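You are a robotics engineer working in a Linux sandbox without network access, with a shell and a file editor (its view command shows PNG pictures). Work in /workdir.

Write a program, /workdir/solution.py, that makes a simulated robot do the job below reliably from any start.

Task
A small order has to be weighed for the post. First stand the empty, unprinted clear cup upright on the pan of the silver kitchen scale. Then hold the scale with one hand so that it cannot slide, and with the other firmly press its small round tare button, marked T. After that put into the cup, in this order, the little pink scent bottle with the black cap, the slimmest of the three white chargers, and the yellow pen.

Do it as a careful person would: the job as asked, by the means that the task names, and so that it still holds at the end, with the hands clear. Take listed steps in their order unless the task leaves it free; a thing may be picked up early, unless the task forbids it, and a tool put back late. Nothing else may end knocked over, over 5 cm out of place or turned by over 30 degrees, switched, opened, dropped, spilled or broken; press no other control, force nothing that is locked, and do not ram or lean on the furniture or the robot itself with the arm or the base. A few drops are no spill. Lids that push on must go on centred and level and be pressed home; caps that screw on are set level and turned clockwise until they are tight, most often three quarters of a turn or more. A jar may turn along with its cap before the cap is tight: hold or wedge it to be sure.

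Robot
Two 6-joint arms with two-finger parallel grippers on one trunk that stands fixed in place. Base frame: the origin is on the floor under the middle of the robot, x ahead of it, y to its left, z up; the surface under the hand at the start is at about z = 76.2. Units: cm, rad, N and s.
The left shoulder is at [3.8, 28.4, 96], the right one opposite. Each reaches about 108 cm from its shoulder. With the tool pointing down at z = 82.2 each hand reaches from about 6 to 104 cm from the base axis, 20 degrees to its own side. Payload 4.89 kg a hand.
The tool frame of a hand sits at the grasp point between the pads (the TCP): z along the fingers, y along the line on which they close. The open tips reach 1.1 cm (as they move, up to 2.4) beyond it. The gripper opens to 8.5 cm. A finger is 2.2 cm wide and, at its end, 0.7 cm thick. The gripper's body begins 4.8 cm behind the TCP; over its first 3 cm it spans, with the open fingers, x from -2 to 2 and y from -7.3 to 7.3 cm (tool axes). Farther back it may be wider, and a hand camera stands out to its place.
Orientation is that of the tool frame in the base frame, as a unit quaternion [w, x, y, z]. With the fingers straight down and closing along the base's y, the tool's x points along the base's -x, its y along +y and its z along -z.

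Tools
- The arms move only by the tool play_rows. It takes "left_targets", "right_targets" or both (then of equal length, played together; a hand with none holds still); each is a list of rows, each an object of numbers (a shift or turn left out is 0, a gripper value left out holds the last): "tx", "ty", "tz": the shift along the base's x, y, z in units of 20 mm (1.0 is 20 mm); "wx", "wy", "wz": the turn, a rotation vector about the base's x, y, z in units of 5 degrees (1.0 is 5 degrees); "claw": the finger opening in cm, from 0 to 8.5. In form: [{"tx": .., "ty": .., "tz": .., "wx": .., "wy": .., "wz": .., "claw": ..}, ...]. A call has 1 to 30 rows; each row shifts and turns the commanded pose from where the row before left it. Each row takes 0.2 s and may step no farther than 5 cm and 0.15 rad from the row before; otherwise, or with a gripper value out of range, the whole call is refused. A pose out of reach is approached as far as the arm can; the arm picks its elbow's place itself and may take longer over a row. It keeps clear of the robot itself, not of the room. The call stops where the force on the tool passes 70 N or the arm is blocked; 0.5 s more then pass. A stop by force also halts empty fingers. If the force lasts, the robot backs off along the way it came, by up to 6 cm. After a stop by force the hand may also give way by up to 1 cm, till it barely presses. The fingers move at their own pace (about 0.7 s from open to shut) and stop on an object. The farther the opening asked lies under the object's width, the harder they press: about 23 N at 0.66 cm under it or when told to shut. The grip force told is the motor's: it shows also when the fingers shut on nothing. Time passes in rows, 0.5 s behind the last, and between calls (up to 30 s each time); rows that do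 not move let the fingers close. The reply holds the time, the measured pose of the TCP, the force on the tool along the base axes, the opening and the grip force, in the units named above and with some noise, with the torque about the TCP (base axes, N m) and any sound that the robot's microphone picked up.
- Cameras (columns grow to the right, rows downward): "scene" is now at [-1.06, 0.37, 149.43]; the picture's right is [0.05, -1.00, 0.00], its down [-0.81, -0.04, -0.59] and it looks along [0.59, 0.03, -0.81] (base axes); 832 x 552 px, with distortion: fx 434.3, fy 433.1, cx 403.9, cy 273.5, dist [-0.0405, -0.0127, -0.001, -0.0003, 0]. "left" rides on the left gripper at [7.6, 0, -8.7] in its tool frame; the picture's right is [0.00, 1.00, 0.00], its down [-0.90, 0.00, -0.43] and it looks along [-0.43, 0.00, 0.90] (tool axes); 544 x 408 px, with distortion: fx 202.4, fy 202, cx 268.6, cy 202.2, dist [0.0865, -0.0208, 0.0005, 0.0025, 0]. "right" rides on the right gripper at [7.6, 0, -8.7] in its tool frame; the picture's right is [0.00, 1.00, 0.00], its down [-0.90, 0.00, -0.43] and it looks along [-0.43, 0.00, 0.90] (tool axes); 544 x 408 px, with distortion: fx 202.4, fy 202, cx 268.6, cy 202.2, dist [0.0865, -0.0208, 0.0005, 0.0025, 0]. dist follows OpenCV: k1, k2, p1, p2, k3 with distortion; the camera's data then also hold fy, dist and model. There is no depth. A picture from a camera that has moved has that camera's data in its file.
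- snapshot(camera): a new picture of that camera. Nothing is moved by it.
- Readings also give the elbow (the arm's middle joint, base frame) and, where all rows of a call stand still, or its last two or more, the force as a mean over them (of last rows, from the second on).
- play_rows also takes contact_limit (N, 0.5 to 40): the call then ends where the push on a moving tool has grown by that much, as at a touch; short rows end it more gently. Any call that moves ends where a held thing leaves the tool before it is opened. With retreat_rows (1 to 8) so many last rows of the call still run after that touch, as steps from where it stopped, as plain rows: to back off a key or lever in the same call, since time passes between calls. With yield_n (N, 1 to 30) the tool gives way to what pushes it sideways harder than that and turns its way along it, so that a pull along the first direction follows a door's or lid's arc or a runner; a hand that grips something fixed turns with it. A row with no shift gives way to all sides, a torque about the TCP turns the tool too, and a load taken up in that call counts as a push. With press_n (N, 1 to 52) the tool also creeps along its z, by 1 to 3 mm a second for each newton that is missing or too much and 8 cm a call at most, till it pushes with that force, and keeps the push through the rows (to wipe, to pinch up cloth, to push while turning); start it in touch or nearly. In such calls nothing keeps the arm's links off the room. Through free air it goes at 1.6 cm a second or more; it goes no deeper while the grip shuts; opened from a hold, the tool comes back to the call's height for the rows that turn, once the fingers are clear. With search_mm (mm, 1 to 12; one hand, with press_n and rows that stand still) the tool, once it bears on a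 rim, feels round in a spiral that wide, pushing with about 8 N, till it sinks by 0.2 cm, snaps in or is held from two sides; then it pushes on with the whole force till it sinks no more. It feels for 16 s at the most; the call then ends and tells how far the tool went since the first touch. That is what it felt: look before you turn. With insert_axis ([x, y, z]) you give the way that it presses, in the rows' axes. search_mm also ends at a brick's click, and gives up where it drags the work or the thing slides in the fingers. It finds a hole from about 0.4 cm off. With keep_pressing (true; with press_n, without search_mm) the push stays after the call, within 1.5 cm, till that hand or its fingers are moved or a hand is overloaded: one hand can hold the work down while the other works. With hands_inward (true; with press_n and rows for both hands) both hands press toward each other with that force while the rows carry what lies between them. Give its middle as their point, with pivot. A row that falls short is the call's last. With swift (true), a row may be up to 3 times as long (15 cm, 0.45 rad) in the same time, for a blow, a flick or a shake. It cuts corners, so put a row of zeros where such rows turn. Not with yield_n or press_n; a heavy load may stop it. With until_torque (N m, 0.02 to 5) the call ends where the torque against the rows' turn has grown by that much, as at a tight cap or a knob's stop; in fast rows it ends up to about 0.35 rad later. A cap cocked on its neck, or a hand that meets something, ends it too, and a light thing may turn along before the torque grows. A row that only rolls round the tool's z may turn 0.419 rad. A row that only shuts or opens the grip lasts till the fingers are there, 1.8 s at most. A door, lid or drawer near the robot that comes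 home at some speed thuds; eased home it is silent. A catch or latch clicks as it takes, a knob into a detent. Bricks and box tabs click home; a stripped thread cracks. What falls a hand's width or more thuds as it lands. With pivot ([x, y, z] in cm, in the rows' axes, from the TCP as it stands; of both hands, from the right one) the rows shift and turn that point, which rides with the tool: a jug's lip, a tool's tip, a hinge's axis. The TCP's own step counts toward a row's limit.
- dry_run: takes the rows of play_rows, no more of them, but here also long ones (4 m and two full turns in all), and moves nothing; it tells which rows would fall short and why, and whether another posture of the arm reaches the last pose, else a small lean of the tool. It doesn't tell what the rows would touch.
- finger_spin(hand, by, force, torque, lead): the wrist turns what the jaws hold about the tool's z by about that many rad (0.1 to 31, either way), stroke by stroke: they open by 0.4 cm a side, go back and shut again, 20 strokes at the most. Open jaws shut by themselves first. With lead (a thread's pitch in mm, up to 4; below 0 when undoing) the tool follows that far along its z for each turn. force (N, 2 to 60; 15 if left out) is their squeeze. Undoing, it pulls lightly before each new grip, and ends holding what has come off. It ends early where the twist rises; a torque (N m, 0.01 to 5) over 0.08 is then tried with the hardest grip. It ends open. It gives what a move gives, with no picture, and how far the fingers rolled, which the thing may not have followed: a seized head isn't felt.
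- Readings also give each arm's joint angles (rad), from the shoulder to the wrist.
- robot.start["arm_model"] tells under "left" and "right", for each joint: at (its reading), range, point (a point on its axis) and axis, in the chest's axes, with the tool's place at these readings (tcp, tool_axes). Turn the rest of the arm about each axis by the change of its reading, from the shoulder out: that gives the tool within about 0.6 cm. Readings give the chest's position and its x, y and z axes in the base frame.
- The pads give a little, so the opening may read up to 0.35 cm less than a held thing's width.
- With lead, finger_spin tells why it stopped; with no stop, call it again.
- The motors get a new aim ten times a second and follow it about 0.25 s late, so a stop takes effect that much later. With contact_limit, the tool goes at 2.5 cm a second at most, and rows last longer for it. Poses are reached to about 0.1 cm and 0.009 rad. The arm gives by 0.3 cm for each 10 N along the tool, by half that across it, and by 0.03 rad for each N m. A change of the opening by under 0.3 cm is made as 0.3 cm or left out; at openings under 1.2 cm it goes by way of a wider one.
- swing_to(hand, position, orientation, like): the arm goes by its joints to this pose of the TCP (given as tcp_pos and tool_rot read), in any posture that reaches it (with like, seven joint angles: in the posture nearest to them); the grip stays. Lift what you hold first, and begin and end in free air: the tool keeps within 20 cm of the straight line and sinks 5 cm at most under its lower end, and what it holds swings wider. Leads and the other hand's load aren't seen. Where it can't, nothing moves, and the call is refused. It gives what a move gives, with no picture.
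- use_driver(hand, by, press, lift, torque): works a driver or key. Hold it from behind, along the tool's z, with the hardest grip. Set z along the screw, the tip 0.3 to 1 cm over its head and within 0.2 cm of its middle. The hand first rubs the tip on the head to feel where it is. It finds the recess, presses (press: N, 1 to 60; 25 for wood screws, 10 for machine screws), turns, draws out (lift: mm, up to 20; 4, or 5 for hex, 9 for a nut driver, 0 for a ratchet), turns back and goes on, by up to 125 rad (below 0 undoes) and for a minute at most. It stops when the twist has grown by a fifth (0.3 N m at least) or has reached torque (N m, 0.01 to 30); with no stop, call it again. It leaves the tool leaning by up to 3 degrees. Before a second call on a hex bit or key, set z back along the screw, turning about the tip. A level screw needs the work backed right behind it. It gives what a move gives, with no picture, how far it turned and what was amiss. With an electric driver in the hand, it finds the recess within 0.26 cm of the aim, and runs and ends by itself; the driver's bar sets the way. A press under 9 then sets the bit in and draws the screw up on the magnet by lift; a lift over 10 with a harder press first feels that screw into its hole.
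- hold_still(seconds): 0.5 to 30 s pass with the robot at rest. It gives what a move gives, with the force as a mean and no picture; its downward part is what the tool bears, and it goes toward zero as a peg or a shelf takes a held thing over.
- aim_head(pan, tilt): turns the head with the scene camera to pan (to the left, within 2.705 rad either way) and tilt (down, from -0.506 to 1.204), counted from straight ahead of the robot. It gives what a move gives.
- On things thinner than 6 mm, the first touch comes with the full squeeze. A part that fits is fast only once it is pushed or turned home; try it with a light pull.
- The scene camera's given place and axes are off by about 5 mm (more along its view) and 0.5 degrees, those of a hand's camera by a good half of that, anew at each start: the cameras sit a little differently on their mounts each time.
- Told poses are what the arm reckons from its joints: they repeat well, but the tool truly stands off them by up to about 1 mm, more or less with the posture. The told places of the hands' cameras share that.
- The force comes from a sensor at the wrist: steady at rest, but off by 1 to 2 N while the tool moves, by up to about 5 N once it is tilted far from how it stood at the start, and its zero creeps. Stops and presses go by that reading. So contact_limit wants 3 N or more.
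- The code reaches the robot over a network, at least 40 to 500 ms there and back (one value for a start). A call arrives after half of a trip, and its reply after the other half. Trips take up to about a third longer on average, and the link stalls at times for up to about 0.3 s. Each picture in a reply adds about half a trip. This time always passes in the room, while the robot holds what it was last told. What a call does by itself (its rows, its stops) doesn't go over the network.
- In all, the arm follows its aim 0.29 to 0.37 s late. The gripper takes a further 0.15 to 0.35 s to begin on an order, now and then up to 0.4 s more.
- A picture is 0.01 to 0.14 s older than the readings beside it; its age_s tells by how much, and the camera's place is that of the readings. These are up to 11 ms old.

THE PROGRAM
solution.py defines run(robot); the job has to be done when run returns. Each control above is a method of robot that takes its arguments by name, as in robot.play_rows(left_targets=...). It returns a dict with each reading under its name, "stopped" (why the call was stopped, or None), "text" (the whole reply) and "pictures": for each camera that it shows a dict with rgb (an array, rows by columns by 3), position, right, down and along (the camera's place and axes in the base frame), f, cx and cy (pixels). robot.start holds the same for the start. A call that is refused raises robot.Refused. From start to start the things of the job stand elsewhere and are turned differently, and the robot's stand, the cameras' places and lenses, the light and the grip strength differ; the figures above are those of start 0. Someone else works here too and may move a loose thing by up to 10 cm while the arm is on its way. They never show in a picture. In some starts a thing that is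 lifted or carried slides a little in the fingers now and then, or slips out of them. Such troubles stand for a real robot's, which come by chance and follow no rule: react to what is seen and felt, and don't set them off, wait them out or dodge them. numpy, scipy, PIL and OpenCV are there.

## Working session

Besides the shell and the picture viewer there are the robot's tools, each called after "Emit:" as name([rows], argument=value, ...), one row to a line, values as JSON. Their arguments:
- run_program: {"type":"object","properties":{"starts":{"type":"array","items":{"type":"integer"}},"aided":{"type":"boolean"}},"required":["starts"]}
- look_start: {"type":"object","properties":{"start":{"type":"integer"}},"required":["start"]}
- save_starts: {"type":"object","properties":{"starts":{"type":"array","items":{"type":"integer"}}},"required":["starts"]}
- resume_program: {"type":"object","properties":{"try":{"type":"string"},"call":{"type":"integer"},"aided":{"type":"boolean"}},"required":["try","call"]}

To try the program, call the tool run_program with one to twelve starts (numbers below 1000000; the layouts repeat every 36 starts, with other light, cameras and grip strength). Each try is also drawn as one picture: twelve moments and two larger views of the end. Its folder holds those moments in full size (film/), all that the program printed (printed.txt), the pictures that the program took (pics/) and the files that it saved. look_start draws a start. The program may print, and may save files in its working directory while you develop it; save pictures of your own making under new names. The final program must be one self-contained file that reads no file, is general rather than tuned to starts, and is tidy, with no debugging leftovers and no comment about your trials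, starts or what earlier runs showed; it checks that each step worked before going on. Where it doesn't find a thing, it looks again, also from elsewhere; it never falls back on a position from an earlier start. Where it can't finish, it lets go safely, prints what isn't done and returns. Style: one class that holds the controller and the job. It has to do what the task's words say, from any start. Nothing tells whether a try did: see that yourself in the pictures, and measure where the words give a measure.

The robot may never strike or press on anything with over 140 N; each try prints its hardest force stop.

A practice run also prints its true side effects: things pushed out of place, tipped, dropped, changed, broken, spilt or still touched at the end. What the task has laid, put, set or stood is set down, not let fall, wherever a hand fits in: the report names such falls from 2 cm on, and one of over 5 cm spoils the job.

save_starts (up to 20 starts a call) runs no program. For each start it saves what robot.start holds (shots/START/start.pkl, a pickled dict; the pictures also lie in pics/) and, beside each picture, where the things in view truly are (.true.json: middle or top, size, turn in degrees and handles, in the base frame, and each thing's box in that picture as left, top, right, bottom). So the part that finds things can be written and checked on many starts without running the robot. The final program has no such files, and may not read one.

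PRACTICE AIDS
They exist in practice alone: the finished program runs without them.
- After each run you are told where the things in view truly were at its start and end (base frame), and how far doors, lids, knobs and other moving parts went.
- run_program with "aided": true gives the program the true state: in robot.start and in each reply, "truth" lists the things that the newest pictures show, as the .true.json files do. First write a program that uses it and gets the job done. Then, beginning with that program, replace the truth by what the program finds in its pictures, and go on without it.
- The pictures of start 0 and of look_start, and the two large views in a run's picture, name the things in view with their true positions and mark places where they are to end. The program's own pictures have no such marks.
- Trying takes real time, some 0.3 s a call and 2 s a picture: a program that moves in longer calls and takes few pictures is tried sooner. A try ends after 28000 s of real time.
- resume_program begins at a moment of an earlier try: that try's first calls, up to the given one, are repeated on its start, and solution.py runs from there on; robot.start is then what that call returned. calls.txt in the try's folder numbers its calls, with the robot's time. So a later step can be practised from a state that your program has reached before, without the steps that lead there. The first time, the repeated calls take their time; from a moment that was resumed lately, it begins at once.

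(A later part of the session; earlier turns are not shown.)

View /workdir/view/a.png

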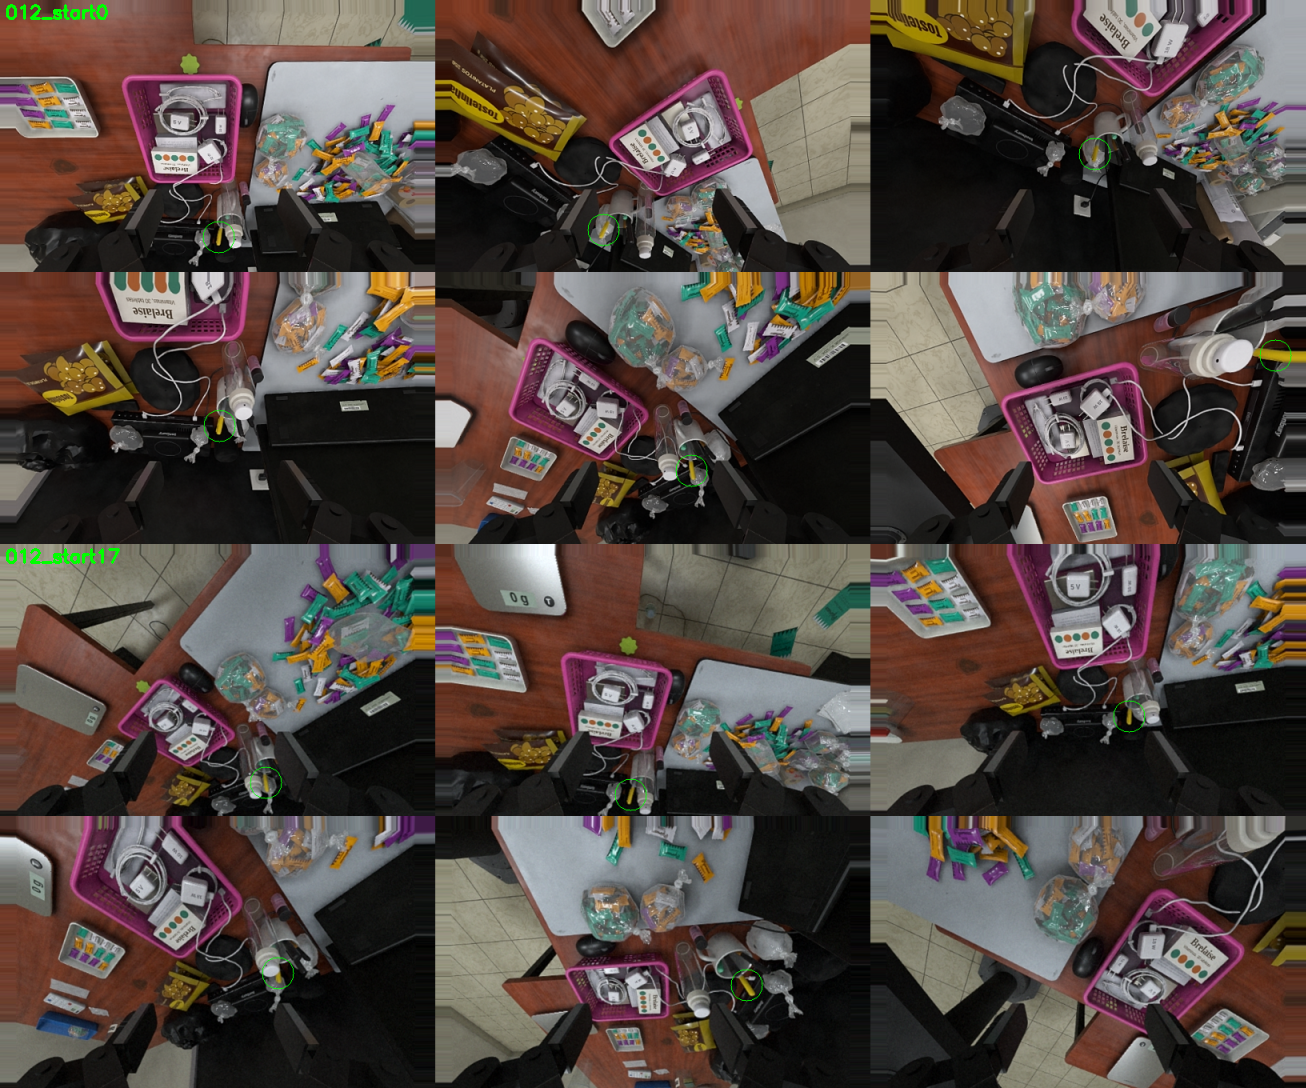

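```bash
cd /workdir && ls && wc -l job.py && sed -n 1,420p job.py
```

```text
dev
job.py
pics
runs
shots
solution.py
start0
tools
view
1154 job.py
"""Weigh a small order: stand the clear cup on the scale, tare the scale, then fill the cup.

Lengths are in cm and places in the robot's base frame; headings and tilts are in degrees.
A pose is a position and a matrix whose columns are the axes of the thing or tool.
A ball is a row (x, y, z, radius); hands, arms and held things are modelled by balls.
"""
import itertools
from functools import partial
from types import SimpleNamespace as Record

import cv2
import numpy as np
from scipy import ndimage
from scipy.optimize import least_squares, minimize
from scipy.spatial import cKDTree
from scipy.spatial.distance import cdist
from scipy.spatial.transform import Rotation

UP = np.array([0.0, 0.0, 1.0])
SIDE = {"left": 1, "right": -1}
OTHER = {"left": "right", "right": "left"}
HAND_CAMERA = np.array([7.6, 0.0, -8.7])
WIDE_OPEN = 8.5
TABLE = 76.2
CRUISE = 105.0
WORK_AREA = np.array([[14.0, -80.0], [112.0, 80.0]])
TRIES = 6

CUP, SCALE = "clear cup", "scale"
BOTTLE, CHARGER, PEN = "pink scent bottle", "slim white charger", "yellow pen"
ORDER = (BOTTLE, CHARGER, PEN)

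# The cup: its height, the thickness of its floor, and its radii.
CUP_HEIGHT, CUP_FLOOR = 13.35, 0.4
CUP_RIM, CUP_MOUTH, CUP_FOOT = 5.3, 5.0, 3.1

# The scale: places on it, from the middle of its top.
SCALE_TOP = TABLE + 1.8
SCALE_HALF = (8.5, 11.0)
PAN, DISPLAY, BUTTON, CORNER = (0, 1.8, 0), (0, -8.7, 0), (5.4, -8.7, 0.3), (-6.3, -8.7, 0)

# Things as rounded prisms along their own z:
# (half width, half depth, corner radius, bottom, top, shift along y, colour, weight).
PARTS = {
    SCALE: [(*SCALE_HALF, 2.0, -0.3, 0.0, 0, "grey", 1.0)],
    BOTTLE: [(1.25, 1.25, 1.25, -3.0, 3.0, 0, "pink", 1.0), (1.2, 1.2, 1.2, 3.0, 5.2, 0, "dark", 0.5)],
    CHARGER: [(1.0, 1.3, 0.45, -2.15, 2.15, 0, "white", 1.0),
              (0.3, 0.06, 0.03, 2.3, 3.8, -0.63, "white", 0.15),
              (0.3, 0.06, 0.03, 2.3, 3.8, 0.63, "white", 0.15)],
    PEN: [(0.56, 0.56, 0.56, -2.35, 2.35, 0, "yellow", 1.0), (0.5, 0.5, 0.5, -6.0, -2.35, 0, "white", 0.35)],
}
ITEMS = {
    BOTTLE: Record(colour="pink", radius=1.25, ends=(-3.0, 5.2), inset=1.2),
    CHARGER: Record(colour="white", radius=1.3, ends=(-2.2, 3.8)),
    PEN: Record(colour="yellow", radius=0.55, ends=(-13.15, 2.35), inset=2.4),
}
# The step in a colour map that counts as half an edge.
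SOFTNESS = {"pink": 0.8, "yellow": 0.8, "white": 0.15, "dark": 0.4, "grey": 0.6}
# Match scores that are believed at the first look, and after several looks.
SURE = {CUP: 0.34, SCALE: 0.62, BOTTLE: 0.62, CHARGER: 0.74, PEN: 0.66}
FAIR = {CUP: 0.27, SCALE: 0.55, BOTTLE: 0.48, CHARGER: 0.64, PEN: 0.54}


class Weighing:
    """Controls both arms and their cameras, and does the job."""

    def __init__(self, robot):
        self.robot = robot
        self.state = robot.start
        self.mount = {camera: np.zeros(6) for camera in robot.start["pictures"]}
        self.gain = {}
        self.album = []
        self.scene = None
        self.clouds = []
        self.known = {}
        self.trail = {name: [] for name in SURE}
        self.failed_grasps = []
        self.spots_in_cup = []
        self.reading = None
        self.load = None

    # ---------------------------------------------------------------- geometry

    @staticmethod
    def unit(vectors):
        return vectors / np.maximum(np.linalg.norm(vectors, axis=-1, keepdims=True), 1e-9)

    @staticmethod
    def turn(axis, degrees=np.degrees(1)):
        """Rotation about a unit axis, or by a rotation vector if no angle is given."""
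        return Rotation.from_rotvec(np.radians(degrees) * np.asarray(axis, float)).as_matrix()

    @staticmethod
    def level(heading):
        angle = np.radians(heading)
        return np.stack([np.cos(angle), np.sin(angle), np.zeros_like(angle)], -1)

    @staticmethod
    def facing(heading, tilt=0):
        """Tool axes with the fingers down, tilted forward along the heading."""
        return Rotation.from_euler("ZY", [heading, -tilt], degrees=True).as_matrix() * [-1, 1, -1]

    @staticmethod
    def apart(first, second):
        return np.linalg.norm(np.asarray(first)[..., :2] - np.asarray(second)[..., :2], axis=-1)

    @staticmethod
    def placed(balls, position, axes):
        return np.c_[balls[:, :3] @ axes.T + position, balls[:, 3]]

    @staticmethod
    def grid(low, high, step, heights):
        spans = np.arange(low[0], high[0], step), np.arange(low[1], high[1], step), heights
        return np.stack(np.meshgrid(*spans, indexing="ij"), -1).astype(np.float32)

    @staticmethod
    def disc(size):
        return cv2.getStructuringElement(cv2.MORPH_ELLIPSE, (int(size) | 1,) * 2)

    @staticmethod
    def climb(score, steps, effort):
        """The best score near zero, and the arguments that give it."""
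        simplex = np.vstack([np.zeros(len(steps)), np.diag(steps)])
        options = {"initial_simplex": simplex, "maxfev": effort, "xatol": 0.008, "fatol": 0.002}
        result = minimize(lambda x: -score(x), simplex[0], method="Nelder-Mead", options=options)
        return -result.fun, result.x

    def frame(self, z_axis, y_axis):
        y_axis = self.unit(y_axis - (y_axis @ z_axis) * z_axis)
        return np.c_[np.cross(y_axis, z_axis), y_axis, z_axis]

    def on_scale(self, place):
        return self.known[SCALE].centre + self.known[SCALE].axes @ place

    # ---------------------------------------------------------------- the robot's body

    def pose(self, hand):
        w, x, y, z = self.state[hand + "_tool_rot"]
        return np.array(self.state[hand + "_tcp_pos"], float), Rotation.from_quat([x, y, z, w]).as_matrix()

    @staticmethod
    def shoulder(hand):
        return np.array([6.0, 42.0 * SIDE[hand], 96.0])

    def arm(self, hand, position, axes):
        """The posture in which an arm holds a tool pose, and whether it can."""
        shoulder, upper, fore = self.shoulder(hand), 42.5, 39.2
        wrist = position - 24.2 * axes[:, 2]
        sweep = np.arctan2(*(wrist - shoulder)[1::-1])
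        sweep += SIDE[hand] * np.arcsin(13.4 / max(13.4, self.apart(wrist, shoulder)))
        outward = self.level(np.degrees(sweep))
        link = self.unit(np.cross(axes[:, 2], np.cross(UP, outward)))
        bend = wrist - 10 * link
        twist = np.arctan2(-link @ axes[:, 1], -link @ axes[:, 0])
        out, up = (bend - shoulder) @ outward, (bend - shoulder)[2]
        span = np.hypot(out, up)
        rise = np.arctan2(up, out) + np.arccos(np.clip((upper**2 + span**2 - fore**2) / (2 * upper * span), -1, 1))
        elbow = shoulder + upper * (np.cos(rise) * outward + np.sin(rise) * UP)
        joints = [elbow, shoulder + out * outward + up * UP, bend, wrist]
        return Record(fits=16 < span < 80.3 and abs(twist) < 2.85, sweep=sweep, twist=twist, joints=joints)

    @staticmethod
    def tip(opening):
        """How far the finger tips reach beyond the TCP."""
        return 2.4 - 0.014 * opening**2

    def hand_balls(self, opening):
        tip, half = self.tip(opening), opening / 2
        balls = [(0, 0, z, 4) for z in (-11, -14, -17, -20)] + [(5, 0, -11, 2)]
        for side in (-1, 1):
            balls += [(x, side * (half + 0.35), tip - 0.35, 0.35) for x in (-0.75, 0, 0.75)]
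            balls += [(x, side * (half + 0.65), tip - back, 0.6) for x in (-0.5, 0.5) for back in (1.2, 2.2, 3.2)]
            for x in (-1, 1):
                knuckle = (0.6 * x, side * (5 + 0.15 * opening), -6.2 - 0.3 * opening, 1.15)
                balls += list(np.linspace((0.1 * x, side * (half + 1.9), tip - 5.1, 1.15), knuckle, 4))
            balls += [(0, 2.5 * side, -7, 2), (-3.6, 1.5 * side, -10, 2), (8.1, side, -9.8, 2)]
        return np.array(balls)

    def limb_balls(self, hand, position, axes):
        """The shut hand with its wrist and forearm."""
        joints = self.arm(hand, position, axes).joints
        links = np.vstack([np.linspace(*ends, count) for *ends, count in zip(joints, joints[1:], (8, 3, 3))])
        return np.vstack([self.placed(self.hand_balls(0), position, axes), np.c_[links, np.full(len(links), 6.0)]])

    def hand_for(self, *places):
        return min(SIDE, key=lambda hand: sum(self.apart(place, self.shoulder(hand))**3 for place in places))

    # ---------------------------------------------------------------- motion

    def path(self, hand, start, goal, step):
        """Poses along a straight line. The tool leans over directly, and spins the way round that the wrist allows."""
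        leans, headings, turns = [], [], []
        for position, axes in (start, goal):
            leans.append(np.arccos(min(1, -axes[2, 2])) * self.unit(np.cross(axes[:, 2], UP)))
            headings.append(np.degrees(np.arctan2(*(self.turn(-leans[-1]) @ -axes[:, 0])[1::-1])))
            arm = self.arm(hand, position, axes)
            turns.append(np.degrees(arm.sweep + arm.twist))
        headings[1] += 360 * round((turns[1] - turns[0] - headings[1] + headings[0]) / 360)
        angle = np.hypot(np.radians(headings[1] - headings[0]), np.linalg.norm(leans[1] - leans[0]))
        count = int(np.ceil(max(1, np.linalg.norm(goal[0] - start[0]) / step, angle / 0.12))) + 1
        stages = (np.linspace(*ends, count) for ends in ((start[0], goal[0]), leans, headings))
        return [(position, self.turn(lean) @ self.facing(heading)) for position, lean, heading in zip(*stages)]

    def play(self, hand, rows, **options):
        """Play rows and tell whether they were stopped; raises if the load has left the fingers."""
        for first in range(0, len(rows), 30):
            self.state = self.robot.play_rows(**{hand + "_targets": rows[first:first + 30]}, **options)
            if self.state["stopped"]:
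                break
        load = self.load
        if load and load.hand == hand and (self.state[hand + "_opening"] < 0.3 * load.width
                                           or "held thing left" in str(self.state["stopped"])):
            self.load = None
            self.trail[load.name].insert(0, self.pose(hand)[0] * [1, 1, 0] + (TABLE + 2) * UP)
            raise RuntimeError(f"the {load.name} slipped out of the fingers")
        return bool(self.state["stopped"])

    def drive(self, hand, position, axes=None, claw=None, step=4.0, **options):
        """Go straight for a pose; gives the distance that is left."""
        start = self.pose(hand)
        poses = self.path(hand, start, (position, start[1] if axes is None else axes), step)
        rows = []
        for before, after in zip(poses, poses[1:]):
            spin = Rotation.from_matrix(after[1] @ before[1].T).as_rotvec(degrees=True)
            values = np.r_[(after[0] - before[0]) / 2, spin / 5].tolist()
            rows.append(dict(zip(("tx", "ty", "tz", "wx", "wy", "wz"), values)))
        if claw is not None:
            rows[0]["claw"] = float(claw)
        self.play(hand, rows, **options)
        return np.linalg.norm(self.pose(hand)[0] - position)

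    def move(self, hand, position, axes=None, claw=None, step=4.0):
        if self.drive(hand, position, axes, claw, step) > 1.5:
            raise RuntimeError(f"the {hand} hand did not get where it was sent")

    def feel(self, hand, position, step=0.6, force=4):
        """Creep toward a position until something is touched; gives the distance that is left."""
        return self.drive(hand, position, step=step, contact_limit=force)

    def rise(self, hand, height):
        position = self.pose(hand)[0]
        if position[2] < height - 0.5:
            self.move(hand, np.r_[position[:2], height], step=3.0)

    def travel(self, hand, position, axes, claw):
        """Go to a pose from above, over everything on the table."""
        self.rise(hand, CRUISE)
        self.move(hand, np.r_[position[:2], max(CRUISE, position[2])], axes, claw)
        if position[2] < CRUISE:
            self.move(hand, position, axes, step=3.0)

    def parking(self, hand):
        return np.array([48.0, 52.0 * SIDE[hand], 112.0]), self.facing(0)

    def park(self, *hands):
        for hand in hands:
            if np.linalg.norm(self.pose(hand)[0] - self.parking(hand)[0]) > 1:
                self.travel(hand, *self.parking(hand), WIDE_OPEN)

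    def grip(self, hand, opening):
        self.play(hand, [{"claw": float(opening)}, {}, {}])
        return self.state[hand + "_opening"]

    # ---------------------------------------------------------------- cameras

    def develop(self, camera, picture):
        """A view: the picture without distortion, the part of it that is usable, and its place."""
        lens = np.array([[picture["f"], 0, picture["cx"]], [0, picture["fy"], picture["cy"]], [0, 0, 1]])
        height, width = picture["rgb"].shape[:2]
        u, v = cv2.initUndistortRectifyMap(lens, np.array(picture["dist"]), None, lens, (width, height), cv2.CV_32FC1)
        usable = (u > 0) & (u < width - 1) & (v > 0) & (v < height - 1)
        if camera in SIDE:
            between_fingers = (v < 335) & (abs(u - picture["cx"]) < 8 * self.state[camera + "_opening"] - 3)
            usable &= (v < 226) | between_fingers
        rgb = cv2.remap(np.asarray(picture["rgb"], np.uint8), u, v, cv2.INTER_CUBIC, borderMode=cv2.BORDER_REPLICATE)
        told = np.array(picture["position"], float), np.array([picture[key] for key in ("right", "down", "along")])
        view = Record(camera=camera, rgb=rgb, usable=usable.astype(np.float32), lens=lens, told=told, maps={})
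        return self.remount(view, self.mount[camera])

    def remount(self, view, mount):
        view.eye = view.told[0] + mount[:3] @ view.told[1]
        view.axes = self.turn(mount[3:]) @ view.told[1]
        return view

    def look(self, camera):
        return self.develop(camera, self.robot.snapshot(camera=camera)["pictures"][camera])

    @staticmethod
    def project(view, points):
        image = (points - view.eye) @ (view.lens @ view.axes).T
        return (image[..., :2] / np.maximum(image[..., 2:], 1e-3)).astype(np.float32)

    def rays(self, view, pixels):
        return self.unit(np.c_[pixels, np.ones(len(pixels))] @ np.linalg.inv(view.lens).T @ view.axes)

    @staticmethod
    def sample(image, pixels):
        table = np.asarray(pixels, np.float32).reshape(len(pixels), -1, 2)
        return cv2.remap(image, table, None, cv2.INTER_LINEAR).reshape(pixels.shape[:-1])

    def calibrate(self, camera, views):
        """Find how a hand's camera really sits on its mount, from features that its views share."""
        sift = cv2.SIFT_create(1500, contrastThreshold=0.02)
        features = []
        for view in views:
            grey = (255 * (cv2.cvtColor(view.rgb, cv2.COLOR_RGB2GRAY) / 255)**0.7).astype(np.uint8)
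            keys, marks = sift.detectAndCompute(grey, cv2.erode(view.usable.astype(np.uint8), np.ones((9, 9))))
            if len(keys) > 1:
                features.append((view, np.array([key.pt for key in keys]) - 0.25, marks))
        pairs = []
        for (one, pixels, marks), (two, others, other_marks) in itertools.combinations(features, 2):
            found = [best for best, second in cv2.BFMatcher().knnMatch(marks, other_marks, k=2)
                     if best.distance < 0.75 * second.distance]
            pairs.append((one, pixels[[m.queryIdx for m in found]], two, others[[m.trainIdx for m in found]]))

        def misses(mount):
            for view in views:
                self.remount(view, mount)
            return np.concatenate([
                200 * (self.unit(np.cross(two.eye - one.eye, self.rays(one, pixels))) * self.rays(two, others)).sum(1)
                for one, pixels, two, others in pairs])

        mount, spread = self.mount[camera], np.repeat([0.3, 0.005], 3)
        for gate in (6, 1.5):
            good = abs(misses(mount)) < gate
            mount = least_squares(lambda x: np.r_[misses(x)[good], 0.4 * x / spread], mount,
                                  loss="soft_l1", f_scale=0.4, x_scale=spread).x
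        self.mount[camera] = mount
        for view in views:
            self.remount(view, mount)

    def balance(self, camera, views):
        """Take a camera's colour cast and brightness from the wooden table top."""
        pixels = np.vstack([cv2.blur(view.rgb, (3, 3))[view.usable > 0][::7] for view in views]) + 4.0
        pixels = pixels[pixels.max(1) > 50]
        tints, wood = np.log(pixels[:, ::2] / pixels[:, 1:2]), np.array([0.65, -0.35])
        for _ in range(8):
            near = np.linalg.norm(tints - wood, axis=1) < 0.2
            wood = tints[near].mean(0)
        self.gain[camera] = np.exp([0.62 - wood[0], 0, -0.32 - wood[1]]) / np.median(pixels[near, 1])

    def colour(self, view, name):
        """A map of how much each pixel has a colour."""
        if not view.maps:
            smooth = cv2.GaussianBlur(view.rgb.astype(np.float32), (0, 0), 0.5) + 4
            red, green, blue = channels = np.moveaxis(smooth * self.gain[view.camera].astype(np.float32), 2, 0)
            warm, cool, creamy = np.log(red / green), np.log(blue / green), np.maximum(green - blue, 0.01)

            def near(value, middle, spread):
                return 1 / (1 + ((value - middle) / spread)**4)

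            view.maps = {
                "pink": near(warm, 0.37, 0.15) * near(cool, 0.16, 0.13) * np.clip(4 * green - 1.2, 0, 1),
                "yellow": (np.clip(creamy / green / 0.75, 0, 1) * near((red - green) / creamy, 0.18, 0.22)
                           * np.clip(1.5 * green - 0.9, 0, 1)),
                "white": np.clip(np.log(2 * channels.min(0)) / 2.1, 0, 1.2),
                "dark": np.clip(np.log(1.9 / channels.max(0)) / 1.1, 0, 1),
                "grey": (np.clip((0.45 - (red - blue) / (red + blue)) / 0.35, 0, 1)
                         * np.clip((0.42 - warm) / 0.3, 0, 1)),
                "wood": near(warm, 0.62, 0.25) * near(cool, -0.32, 0.25),
                "light": np.log(2 * blue) / 2.1,
            }
        return view.maps[name]

    def overview(self):
        self.park(*SIDE)
        view = self.look("scene")
        self.balance("scene", [view])
        return view

    def survey(self):
        """Look the table over with both hands' cameras, and calibrate them on the way."""
        self.album = []
        for hand, side in SIDE.items():
            self.park(OTHER[hand])
            views = []
            for x, y, z, heading, tilt in ((54, 28, 110, 0, 10), (62, 8, 108, 55, 12), (76, 14, 113, 35, 28),
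                                           (74, 28, 112, 0, 25), (68, 42, 110, -50, 15), (66, 28, 106, -105, 0)):
                self.travel(hand, np.array([x, y * side, z], float), self.facing(heading * side, tilt), WIDE_OPEN)
                views.append(self.look(hand))
            self.calibrate(hand, views)
            self.balance(hand, views)
            self.album += views

    def look_round(self, hand, place, aside=0, height=CRUISE):
        """Three views of a place from close together, which also give the heights around it."""
        self.park(OTHER[hand])
        heading = np.degrees(np.arctan2(*(place - self.shoulder(hand))[1::-1])) + aside
        for tilt in np.arange(np.clip(0.6 * (self.apart(place, self.shoulder(hand)) - 45), 0, 30), 56, 5):
            axes = self.facing(heading, tilt)
            sight, eye = self.unit(axes @ [-0.2, 0, 1]), axes @ HAND_CAMERA
            middle = place + sight * (height + eye[2] - place[2]) / sight[2] - eye
            stations = middle + [-3 * axes[:, 1], 3 * axes[:, 1], -5 * self.level(heading)]
            if all(self.arm(hand, station, axes).fits and np.hypot(*station[:2]) > 24 for station in stations):
                break
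        else:
            return []
        if self.apart(self.pose(hand)[0], middle) > 8:
            self.travel(hand, stations[0], axes, WIDE_OPEN)
        else:
            self.rise(hand, height)
            self.move(hand, stations[0], axes, WIDE_OPEN)
        views = [self.look(hand)]
        for station in stations[1:]:
            self.move(hand, station, axes)
            views.append(self.look(hand))
        self.clouds.append(self.stereo(views))
        return views

    def sweep(self, views):
        """Points on the surfaces that the first view shares with the other two, by a sweep of level planes."""
        def detail(view):
            light = np.log(cv2.GaussianBlur(view.rgb.astype(np.float32), (0, 0), 0.7) + 25)
            return (light - cv2.GaussianBlur(light, (0, 0), 3)) * view.usable[..., None]

        def plane(view, z):
            camera = view.lens @ view.axes
            return np.c_[camera[:, :2], camera @ (z * UP - view.eye)]

        def product(one, two):
```

```bash
cd /workdir && sed -n 420,800p job.py
```

```text
        def product(one, two):
            return cv2.blur(cv2.transform(one * two, np.ones((1, 3))), (7, 7))

        first, (base, *others) = views[0], map(detail, views)
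        heights, energy = np.arange(TABLE - 1.2, min(CRUISE - 3, first.eye[2] - 7), 0.4), product(base, base)
        agreement = []
        for z in heights:
            warped = [cv2.warpPerspective(other, plane(first, z) @ np.linalg.inv(plane(view, z)), energy.shape[::-1])
                      for view, other in zip(views[1:], others)]
            one, two = (2 * product(base, other) / (energy + product(other, other) + 2e-4) for other in warped)
            agreement.append(0.5 * np.minimum(one, two) + 0.25 * (one + two))
        agreement = np.array(agreement)
        layer, best = agreement.argmax(0), agreement.max(0)
        agreement[abs(np.arange(len(heights))[:, None, None] - layer) < 5] = -1
        good = (best > 0.7) & (best - agreement.max(0) > 0.12) & ((base**2).sum(2) > 0.4 * energy)
        good &= cv2.erode(first.usable, np.ones((7, 7))) > 0
        rays = self.rays(first, np.argwhere(good)[:, ::-1])
        return first.eye + rays * ((heights[layer[good]] - first.eye[2]) / rays[:, 2])[:, None]

    def stereo(self, views):
        """The surface points on which the sweeps from all three views agree."""
        clouds = [self.sweep(views[i:] + views[:i]) for i in range(3)]
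        points = np.vstack(clouds)
        for cloud in clouds:
            points = points[cKDTree(cloud).query(points, 5, distance_upper_bound=0.6)[0][:, -1] < 0.6]
        return points

    # ---------------------------------------------------------------- matching shapes to views

    def shape(self, name, girth=1.0):
        """The corner points, colour and weight of each part of a thing."""
        rim = self.level(np.arange(11.25, 360, 22.5))
        parts = []
        for width, depth, corner, bottom, top, shift, colour, weight in PARTS[name]:
            section = girth * (np.sign(rim) * [width - corner, depth - corner, 0] + corner * rim) + [0, shift, 0]
            parts.append((np.vstack([section + bottom * UP, section + top * UP]), colour, weight))
        return parts

    def outline_match(self, view, shape, centre, axes, slack):
        """For each part: how well its colour ends at its outline, how much of that is seen, and its colour."""
        outlines = []
        for points, colour, weight in shape:
            points = points @ axes.T + centre
            hull = cv2.convexHull(self.project(view, points))[:, 0]
            edges = np.concatenate([hull[1:], hull[:1]]) - hull
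            lengths = np.hypot(*edges.T) + 1e-6
            outlines.append((np.linalg.norm(points.mean(0) - view.eye), hull, edges, lengths,
                             edges[:, ::-1] * [1, -1] / lengths[:, None], colour, weight))
        results = []
        for far, hull, edges, lengths, normals, colour, weight in outlines:
            ends = np.cumsum(lengths)
            along = (np.arange(48) + 0.5) / 48 * ends[-1]
            edge = np.searchsorted(ends, along)
            points = hull[edge] + edges[edge] * (1 - (ends[edge] - along) / lengths[edge])[:, None]
            thickness, gap = (hull * normals).sum(1) @ lengths / 2 / ends[-1], max(1.1, slack * view.lens[0, 0] / far)
            probes = points + np.array([-min(gap, thickness), gap, -thickness])[:, None, None] * normals[edge]
            usable = self.sample(view.usable, probes[1:2])[0] > 0.5
            shown = usable.copy()
            for near, cover, _, _, outward, other_colour, _ in outlines:
                if near < far and other_colour != colour:
                    shown &= (probes[0] @ outward.T - (cover * outward).sum(1)).max(1) > 0
            inside, outside, core = self.sample(self.colour(view, colour), probes)
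            step = (1 + SOFTNESS[colour]) * (inside - outside) / (abs(inside - outside) + SOFTNESS[colour])
            quality = 0.7 * step + 0.3 * np.minimum(core / 0.8, 1)
            results.append((weight * quality @ shown, weight * shown.sum(), core @ usable, usable.sum()))
        return np.array(results) / 48

    def match(self, views, shape, centre, axes, slack=0.0):
        """A score up to about 1 for a thing in a pose. Its lesser parts (cap, prongs, barrel) have to be there."""
        total, seen, colour, usable = sum(self.outline_match(view, shape, centre, axes, slack) for view in views).T
        score = total.sum() / (seen.sum() + 0.3 * sum(part[2] for part in shape)) * (1 + 0.3 / len(views))
        return score * np.interp((colour[1:].sum() + 0.02) / (usable[1:].sum() + 0.04), (0.05, 0.38), (0.45, 1))

    def fit(self, name, views, centre, axes, slacks, girth=1.0):
        """The pose near a given one in which a thing matches the views best."""
        shape = self.shape(name, girth)
        free = np.diag([1, 1, 0, 0, 0, 0.1] if name == SCALE else [1, 1, 1, 0.5, 0.5, 0.5 * (name == CHARGER)])
        free = free[free.any(1)]

        def shifted(change):
            return centre + (change @ free)[:3], axes @ self.turn((change @ free)[3:])

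        def merit(change):
            pose = shifted(change)
            tilt = np.arccos(min(1, abs(pose[1][2]).max())) if name == CHARGER else 0
            return self.match(views, shape, *pose, slack) - 0.12 * min(tilt, 0.4)

        for slack in slacks:
            score, change = self.climb(merit, np.full(len(free), 0.15 + slack), 45 * len(free))
            centre, axes = shifted(change)
        return Record(score=score, centre=centre, axes=axes)

    def rim_match(self, views, centres):
        """How much of a thin, even ring like the cup's rim is seen round each centre."""
        total = seen = 0
        for view in views:
            ring = self.project(view, centres[:, None] + CUP_RIM * self.level(np.arange(0, 360, 7.5)))
            normals = self.unit((np.roll(ring, 1, 1) - np.roll(ring, -1, 1))[..., ::-1] * [1, -1])
            gap = np.maximum(2.2, 0.45 * view.lens[0, 0] / ((centres - view.eye) @ view.axes[2]))[:, None, None]
            bands = [self.sample(self.colour(view, "light"), ring + side * gap * normals) for side in (-1, 0, 1)]
            ridge = np.maximum(abs(bands[1] - (bands[0] + bands[2]) / 2) - 0.3 * abs(bands[0] - bands[2]), 0)
            rough = sum(abs(np.roll(band, 1, 1) - np.roll(band, -1, 1)) for band in bands)
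            shown = self.sample(view.usable, ring)
            total += (ridge / (ridge + 0.02 + 0.5 * rough) * np.clip(5 * bands[1] - 1.2, 0, 1) * shown).sum(1)
            seen += shown.sum(1)
        return total / np.maximum(seen, 28 * min(len(views), 3))

    def button_match(self, views, centre, axes):
        """How clearly a dark disc is seen where a scale in this pose has its button."""
        middles = self.grid((-0.6, -0.6), (0.7, 0.7), 0.3, [0]).reshape(-1, 1, 3) + centre + axes @ BUTTON
        contrasts = []
        for view in views:
            inner, outer = (self.project(view, middles + r * self.level(np.arange(0, 360, 30))) for r in (0.65, 1.3))
            step = self.sample(self.colour(view, "light"), outer) - self.sample(self.colour(view, "light"), inner)
            contrasts.append(np.percentile(step * self.sample(view.usable, outer), 25, axis=1).max())
        return max(contrasts)

    # ---------------------------------------------------------------- finding things

    @staticmethod
    def peaks(scores, count, radii):
        """Indices of the highest scores, no two within the radii of each other."""
        for _ in range(count):
            index = np.unravel_index(scores.argmax(), scores.shape)
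            yield index
            scores[tuple(slice(max(0, i - radius), i + radius + 1) for i, radius in zip(index, radii))] = -np.inf

    def detect_cups(self, views, low, high, heights=(TABLE + CUP_HEIGHT, SCALE_TOP + CUP_HEIGHT)):
        """Upright cups, given by the middles of their rims; those that the table shows through come first."""
        centres = self.grid(low, high, 0.3, heights)
        chunks = np.array_split(centres.reshape(-1, 3), centres.size // 12000 + 1)
        scores = np.concatenate([self.rim_match(views, chunk) for chunk in chunks]).reshape(centres.shape[:3])
        free = np.eye(3)[:3 if len(views) > 1 else 2]
        for index in self.peaks(scores, 3, (12, 12, 1)):
            score, shift = self.climb(lambda x: self.rim_match(views, (centres[index] + x @ free)[None])[0],
                                      np.full(len(free), 0.15), 80)
            yield Record(score=score, centre=centres[index] + shift @ free, axes=np.eye(3))

    def detect_scales(self, views, low, high):
        centres = self.grid(low - 16, high + 16, 0.5, [SCALE_TOP])[:, :, 0]
        pixels = [(view, self.project(view, centres)) for view in views]
        top = sum(self.sample(self.colour(view, "grey") * view.usable, place) for view, place in pixels)
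        top /= sum(self.sample(view.usable, place) for view, place in pixels) + 0.01
        turns = [self.turn(UP, yaw) for yaw in range(0, 180, 6)]
        scores = []
        for axes in turns:
            outside = (abs(self.grid((-16, -16), (16.1, 16.1), 0.5, [0])[:, :, 0] @ axes)[..., :2] - SCALE_HALF).max(-1)
            zones = (0.5, outside < -2), (0.5, abs(outside + 1) <= 1), (-0.7, abs(outside - 1) < 1)
            scores.append(cv2.filter2D(top, -1, sum(weight * zone / zone.sum() for weight, zone in zones)))
        for yaw, *index in self.peaks(np.array(scores)[:, 32:-32, 32:-32], 3, (len(turns), 10, 10)):
            found = self.fit(SCALE, views, centres[32:, 32:][tuple(index)], turns[yaw], (0.8, 0.25, 0))
            before = self.known[SCALE].axes[:, 0] if SCALE in self.known else np.zeros(3)
            found.axes = max((found.axes, found.axes * [-1, -1, 1]),
                             key=lambda axes: self.button_match(views, found.centre, axes) + 0.05 * axes[:, 0] @ before)
            yield found

    def blobs(self, name, view):
        """A map of the patches that have an item's colour and about its width."""
        size = ITEMS[name].radius * view.lens[0, 0] * -view.axes[2, 2] / (view.eye[2] - TABLE - 4)
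        core = cv2.morphologyEx(cv2.blur(self.colour(view, ITEMS[name].colour), (3, 3)), cv2.MORPH_OPEN,
                                self.disc(1.2 * size))
        return cv2.GaussianBlur(cv2.morphologyEx(core, cv2.MORPH_TOPHAT, self.disc(4.5 * size)), (0, 0), 0.7 * size)

    def guesses(self, name, views, centre, slack):
        """Ways in which an item may lie or stand at a place, with their scores; the best comes first."""
        turns = [self.frame(self.level(yaw), self.level(yaw + 90)) for yaw in range(0, 360, 20)]
        if name == CHARGER:
            turns += [axes @ self.turn(UP, 90) for axes in turns] + [self.turn(UP, yaw) for yaw in range(0, 180, 30)]
        else:
            turns += [self.turn(self.level(yaw), lean) for yaw in range(0, 360, 60) for lean in (17, 50)] + [np.eye(3)]
        shape = self.shape(name)
        return sorted(((self.match(views, shape, centre, axes, slack), axes) for axes in turns), key=lambda g: -g[0])

    def detect_items(self, name, views, low, high):
        centres = self.grid(low, high, 0.6, np.arange(TABLE + 0.5, TABLE + (17 if name == PEN else 9), 0.6))
        total = seen = 0
        for view in views:
            pixels = self.project(view, centres)
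            shown = self.sample(view.usable, pixels)
            total, seen = total + np.sqrt(self.sample(self.blobs(name, view), pixels)) * shown, seen + shown
        starts = []
        for index in self.peaks(total / np.maximum(seen + 0.5, 3), 2 * len(views) + 2, (4, 4, 12)):
            centre = centres[index].astype(float)
            sighted = [view for view in views if self.sample(view.usable, self.project(view, centre[None])) > 0.5]
            sighted = sorted(sighted or views, key=lambda view: np.linalg.norm(view.eye - centre))[:4]
            starts.append((*self.guesses(name, sighted, centre, 0.5)[0], centre, sighted))
        for _, axes, centre, sighted in sorted(starts, key=lambda start: -start[0])[:3 + len(views) // 5]:
            fits = [self.fit(name, sighted, centre, axes, (0.4, 0))]
            if fits[0].score > 0.6 * FAIR[name]:
                fits += [self.fit(name, sighted, fits[0].centre, axes, (0.2, 0))
                         for _, axes in self.guesses(name, sighted, fits[0].centre, 0.2)[:3]]
            best = max(fits, key=lambda found: found.score)
            # What a bulkier shape fits as well is one of the other chargers.
            if name == CHARGER and self.fit(name, sighted, best.centre, best.axes, (0.3, 0), 1.3).score > best.score:
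                best.score *= 0.7
            yield best

    def detect(self, name, views, near=None, reach=14):
        """Likely poses of a thing in the views, near a place or anywhere; the best comes first."""
        low, high = WORK_AREA if near is None else (near[:2] - reach, near[:2] + reach)
        finder = {CUP: self.detect_cups, SCALE: self.detect_scales}.get(name, partial(self.detect_items, name))
        fits = sorted(finder(views, low, high), key=lambda found: -found.score)
        return [found for rank, found in enumerate(fits)
                if all(self.apart(found.centre, better.centre) > 2 for better in fits[:rank])]

    def places(self, name):
        """Places where a thing may be, the likeliest first."""
        if name in self.known:
            yield self.known[name].centre
        if name in (CUP, SCALE):
            yield from (found.centre for found in self.detect(name, [self.overview()])[:2])
        elif self.trail[name]:
            scene, spots = self.overview(), self.grid(*WORK_AREA, 0.5, [TABLE + 2])[:, :, 0]
            gained = self.sample(self.blobs(name, scene) - self.blobs(name, self.scene), self.project(scene, spots))
            yield from (spots[index] for index in self.peaks(gained, 2, (20, 20)) if gained[index] > 0.08)
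        else:
            yield from (found.centre for found in self.detect(name, self.album)[:3])
        yield from self.trail[name][:2]
        self.survey()
        yield from (found.centre for found in self.detect(name, self.album)[:3])
        yield from self.grid((36, -48), (90, 49), 24, [TABLE + 2]).reshape(-1, 3)

    def seek(self, name, hand=None):
        """Find a thing with a hand's camera, from several sides and at further places if need be."""
        bar = SURE[name]
        for place in self.places(name):
            for aside in (0, 45, -45):
                looker = hand or self.hand_for(place, *([self.known[CUP].centre] if name in ITEMS else []))
                views = self.look_round(looker, place, aside)
                if not views:
                    continue
                found = self.detect(name, views, place)[0]
                if found.score >= bar:
                    found.views, found.aside = views, aside
                    self.known[name] = found
                    return found
                if found.score < 0.75 * FAIR[name]:
                    break
                place, bar = found.centre, max(FAIR[name], bar - 0.03)
        raise LookupError(f"the {name} is nowhere to be seen")

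    def track(self, name, view):
        """Bring the place of the cup or the scale up to date from one view; gives how far it has moved."""
        old = self.known[name]
        if name == CUP:
            fits = list(self.detect_cups([view], old.centre - 12, old.centre + 12, [old.centre[2]]))
        else:
            fits = self.detect(name, [view], old.centre, 12) + [self.fit(name, [view], old.centre, old.axes, (0.25, 0))]
        found = max(fits, key=lambda fit: fit.score + 0.05 * (self.apart(fit.centre, old.centre) < 1))
        if found.score < 0.75 * FAIR[name]:
            return np.inf
        self.known[name] = found
        return self.apart(found.centre, old.centre) + 10 * np.linalg.norm(found.axes[:, 0] - old.axes[:, 0])

    # ---------------------------------------------------------------- the scale's display

    def read_display(self, views):
        """The ink on the display, seen squarely, with 20 pixels to the cm."""
        patch = self.grid((-2.75, -1.05), (2.76, 1.06), 0.05, [0])[:, :, 0] + DISPLAY
        inks = []
        for view in views:
            scale = self.fit(SCALE, [view], self.known[SCALE].centre, self.known[SCALE].axes, (0,))
            light = self.sample(self.colour(view, "light"), self.project(view, scale.centre + patch @ scale.axes.T))
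            inks.append(cv2.morphologyEx(light, cv2.MORPH_BLACKHAT, self.disc(23)))
        return np.median(inks, 0)

    @staticmethod
    def shows_zero(ink):
        """Whether the centred text is as short as "0 g"; the cup alone already takes two digits."""
        columns = np.nonzero(ink.max(1) > 0.5 * ink.max())[0]
        return ink.max() > 0.05 and np.ptp(columns) < 20 * 3.5

    @staticmethod
    def difference(ink, earlier):
        """How unlike two readings are, when laid over each other as well as can be."""
        return 1 - cv2.matchTemplate(np.pad(ink, 6, "edge"), earlier, cv2.TM_CCOEFF_NORMED).max()

    def inspect(self):
        """Look at the scale with the cup on it; gives the views."""
        for _ in range(3):
            display = self.on_scale(DISPLAY)
            views = self.look_round(self.hand_for(display), display)
            scales = self.detect(SCALE, views, display, 20) if views else []
            if scales and scales[0].score >= FAIR[SCALE]:
                self.known[SCALE] = scales[0]
                if self.apart(display, self.on_scale(DISPLAY)) < 4:
                    break
            else:
                views = self.seek(SCALE).views
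        cup = self.detect(CUP, views, self.on_scale(PAN), 8)[0]
        if cup.score >= FAIR[CUP]:
            self.known[CUP] = cup
        else:
            self.seek(CUP)
        return views

    def cup_is_on_pan(self, tolerance):
        rim = self.known[CUP].centre
        return self.apart(rim, self.on_scale(PAN)) < tolerance and abs(rim[2] - SCALE_TOP - CUP_HEIGHT) < 0.9

    # ---------------------------------------------------------------- room to move

    def item_balls(self, name):
        item = ITEMS[name]
        return np.linspace((0, 0, item.ends[0] + item.radius, item.radius),
                           (0, 0, item.ends[1] - item.radius, item.radius), 14)

    def height_map(self, name, cell):
        """The heights of everything but the named thing, on a grid over the work area."""
        points = np.vstack([self.clouds[-1]] + [cloud[cloud[:, 2] > TABLE + 9] for cloud in self.clouds[:-1]])
        rim = self.known[CUP].centre
        points = points[self.apart(points, rim) > CUP_RIM + 1.2]
        if name in ITEMS:
            ends, found = ITEMS[name].ends, self.known[name]
            local = (points - found.centre) @ found.axes - np.mean(ends) * UP
            points = points[(abs(local) - [*PARTS[name][0][:2], np.ptp(ends) / 2]).max(1) > 0.7]
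        cells = self.grid(*WORK_AREA, cell, [0])[:, :, 0]
        heights = np.full(cells.shape[:2], TABLE, np.float32)
        scale = self.known[SCALE]
        heights[(abs((cells - scale.centre) @ scale.axes)[..., :2] < SCALE_HALF).all(-1)] = SCALE_TOP
        if name != CUP:
            heights[self.apart(cells, rim) < CUP_RIM] = rim[2]
        index = np.clip(np.rint((points[:, :2] - WORK_AREA[0]) / cell), 0, np.array(heights.shape) - 1).astype(int)
        np.maximum.at(heights, tuple(index.T), points[:, 2])
        # Of tall things the cameras see only a part, so these are taken to be wider.
        return np.maximum(heights, cv2.dilate(heights * (heights > TABLE + 19), self.disc(3 / cell)))

    def clearance(self, name, cell=0.35):
        """A function that gives the room round balls near a thing, negative where they cut into something."""
        heights = self.height_map(name, cell)
        corner = np.maximum((self.known[name].centre[:2] - 22 - WORK_AREA[0]) // cell, 0).astype(int)
        heights = heights[corner[0]:, corner[1]:][:int(44 / cell), :int(44 / cell)]
        free = np.arange(TABLE, CRUISE + 5, cell) > heights[..., None] + 0.01
        field = ndimage.distance_transform_edt(free, cell) - ndimage.distance_transform_edt(~free, cell) * 0.5
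        origin = np.r_[WORK_AREA[0] + corner * cell, TABLE]

        def room(balls):
            return ndimage.map_coordinates(field, (balls[:, :3] - origin).T / cell, order=1, mode="nearest") - balls[:, 3]

        return room

    def route(self, start, goal):
        """The point to go by so that a carried thing stays over bare table as far as may be."""
        cells = self.grid(*WORK_AREA, 1.0, [TABLE])[:, :, 0]
        risk = (1 - cv2.GaussianBlur(self.sample(self.colour(self.scene, "wood"), self.project(self.scene, cells)),
                                     (0, 0), 5))**2

        def cost(via):
            legs = [np.linspace(end[:2], via[:2], 20) - WORK_AREA[0] for end in (start, goal)]
            return sum(self.apart(leg[0], leg[-1]) * (0.15 + self.sample(risk, leg[:, ::-1]).mean()) for leg in legs)

        middle = (start + goal) / 2
        return min(self.grid(middle - 21, middle + 22, 3, [0]).reshape(-1, 3), key=cost).astype(float)

    def carry(self, position, axes, lowest):
        """Take the load over a position, turning it on the way; it stays above the lowest height."""
        hand = self.load.hand
        start, start_axes = self.pose(hand)
        via = self.route(start, position)
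        heights = np.maximum(cv2.dilate(self.load.heights, self.disc(9)) + 2.2, lowest)
        balls = np.vstack([self.hand_balls(self.load.width), self.load.balls])

        def height_for(first, last):
            poses = self.path(hand, *((np.r_[place[:2], start[2]], turn) for place, turn in (first, last)), 2.0)
            swept = np.vstack([self.placed(balls, *pose) for pose in poses])
            index = np.clip(swept[:, :2] - WORK_AREA[0], 0, np.array(heights.shape) - 1).round().astype(int)
            return start[2] + max(0, (heights[tuple(index.T)] + swept[:, 3] - swept[:, 2]).max())

        first = height_for((start, start_axes), (via, start_axes))
        last = max(position[2], height_for((via, start_axes), (position, axes)))
        if not self.arm(hand, np.r_[via[:2], max(first, last)], start_axes).fits:
            via, last = start, max(position[2], height_for((start, start_axes), (position, axes)))
            first = last
        self.rise(hand, first)
        self.move(hand, np.r_[via[:2], max(first, last)], step=3.0)
        self.move(hand, np.r_[position[:2], last], axes, step=3.0)

    def take_up(self, name, hand, width, balls):
        position, axes = self.pose(hand)
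        balls = np.c_[(balls[:, :3] - position) @ axes, balls[:, 3]]
        self.load = Record(name=name, hand=hand, width=width, balls=balls, origin=(position, axes),
```

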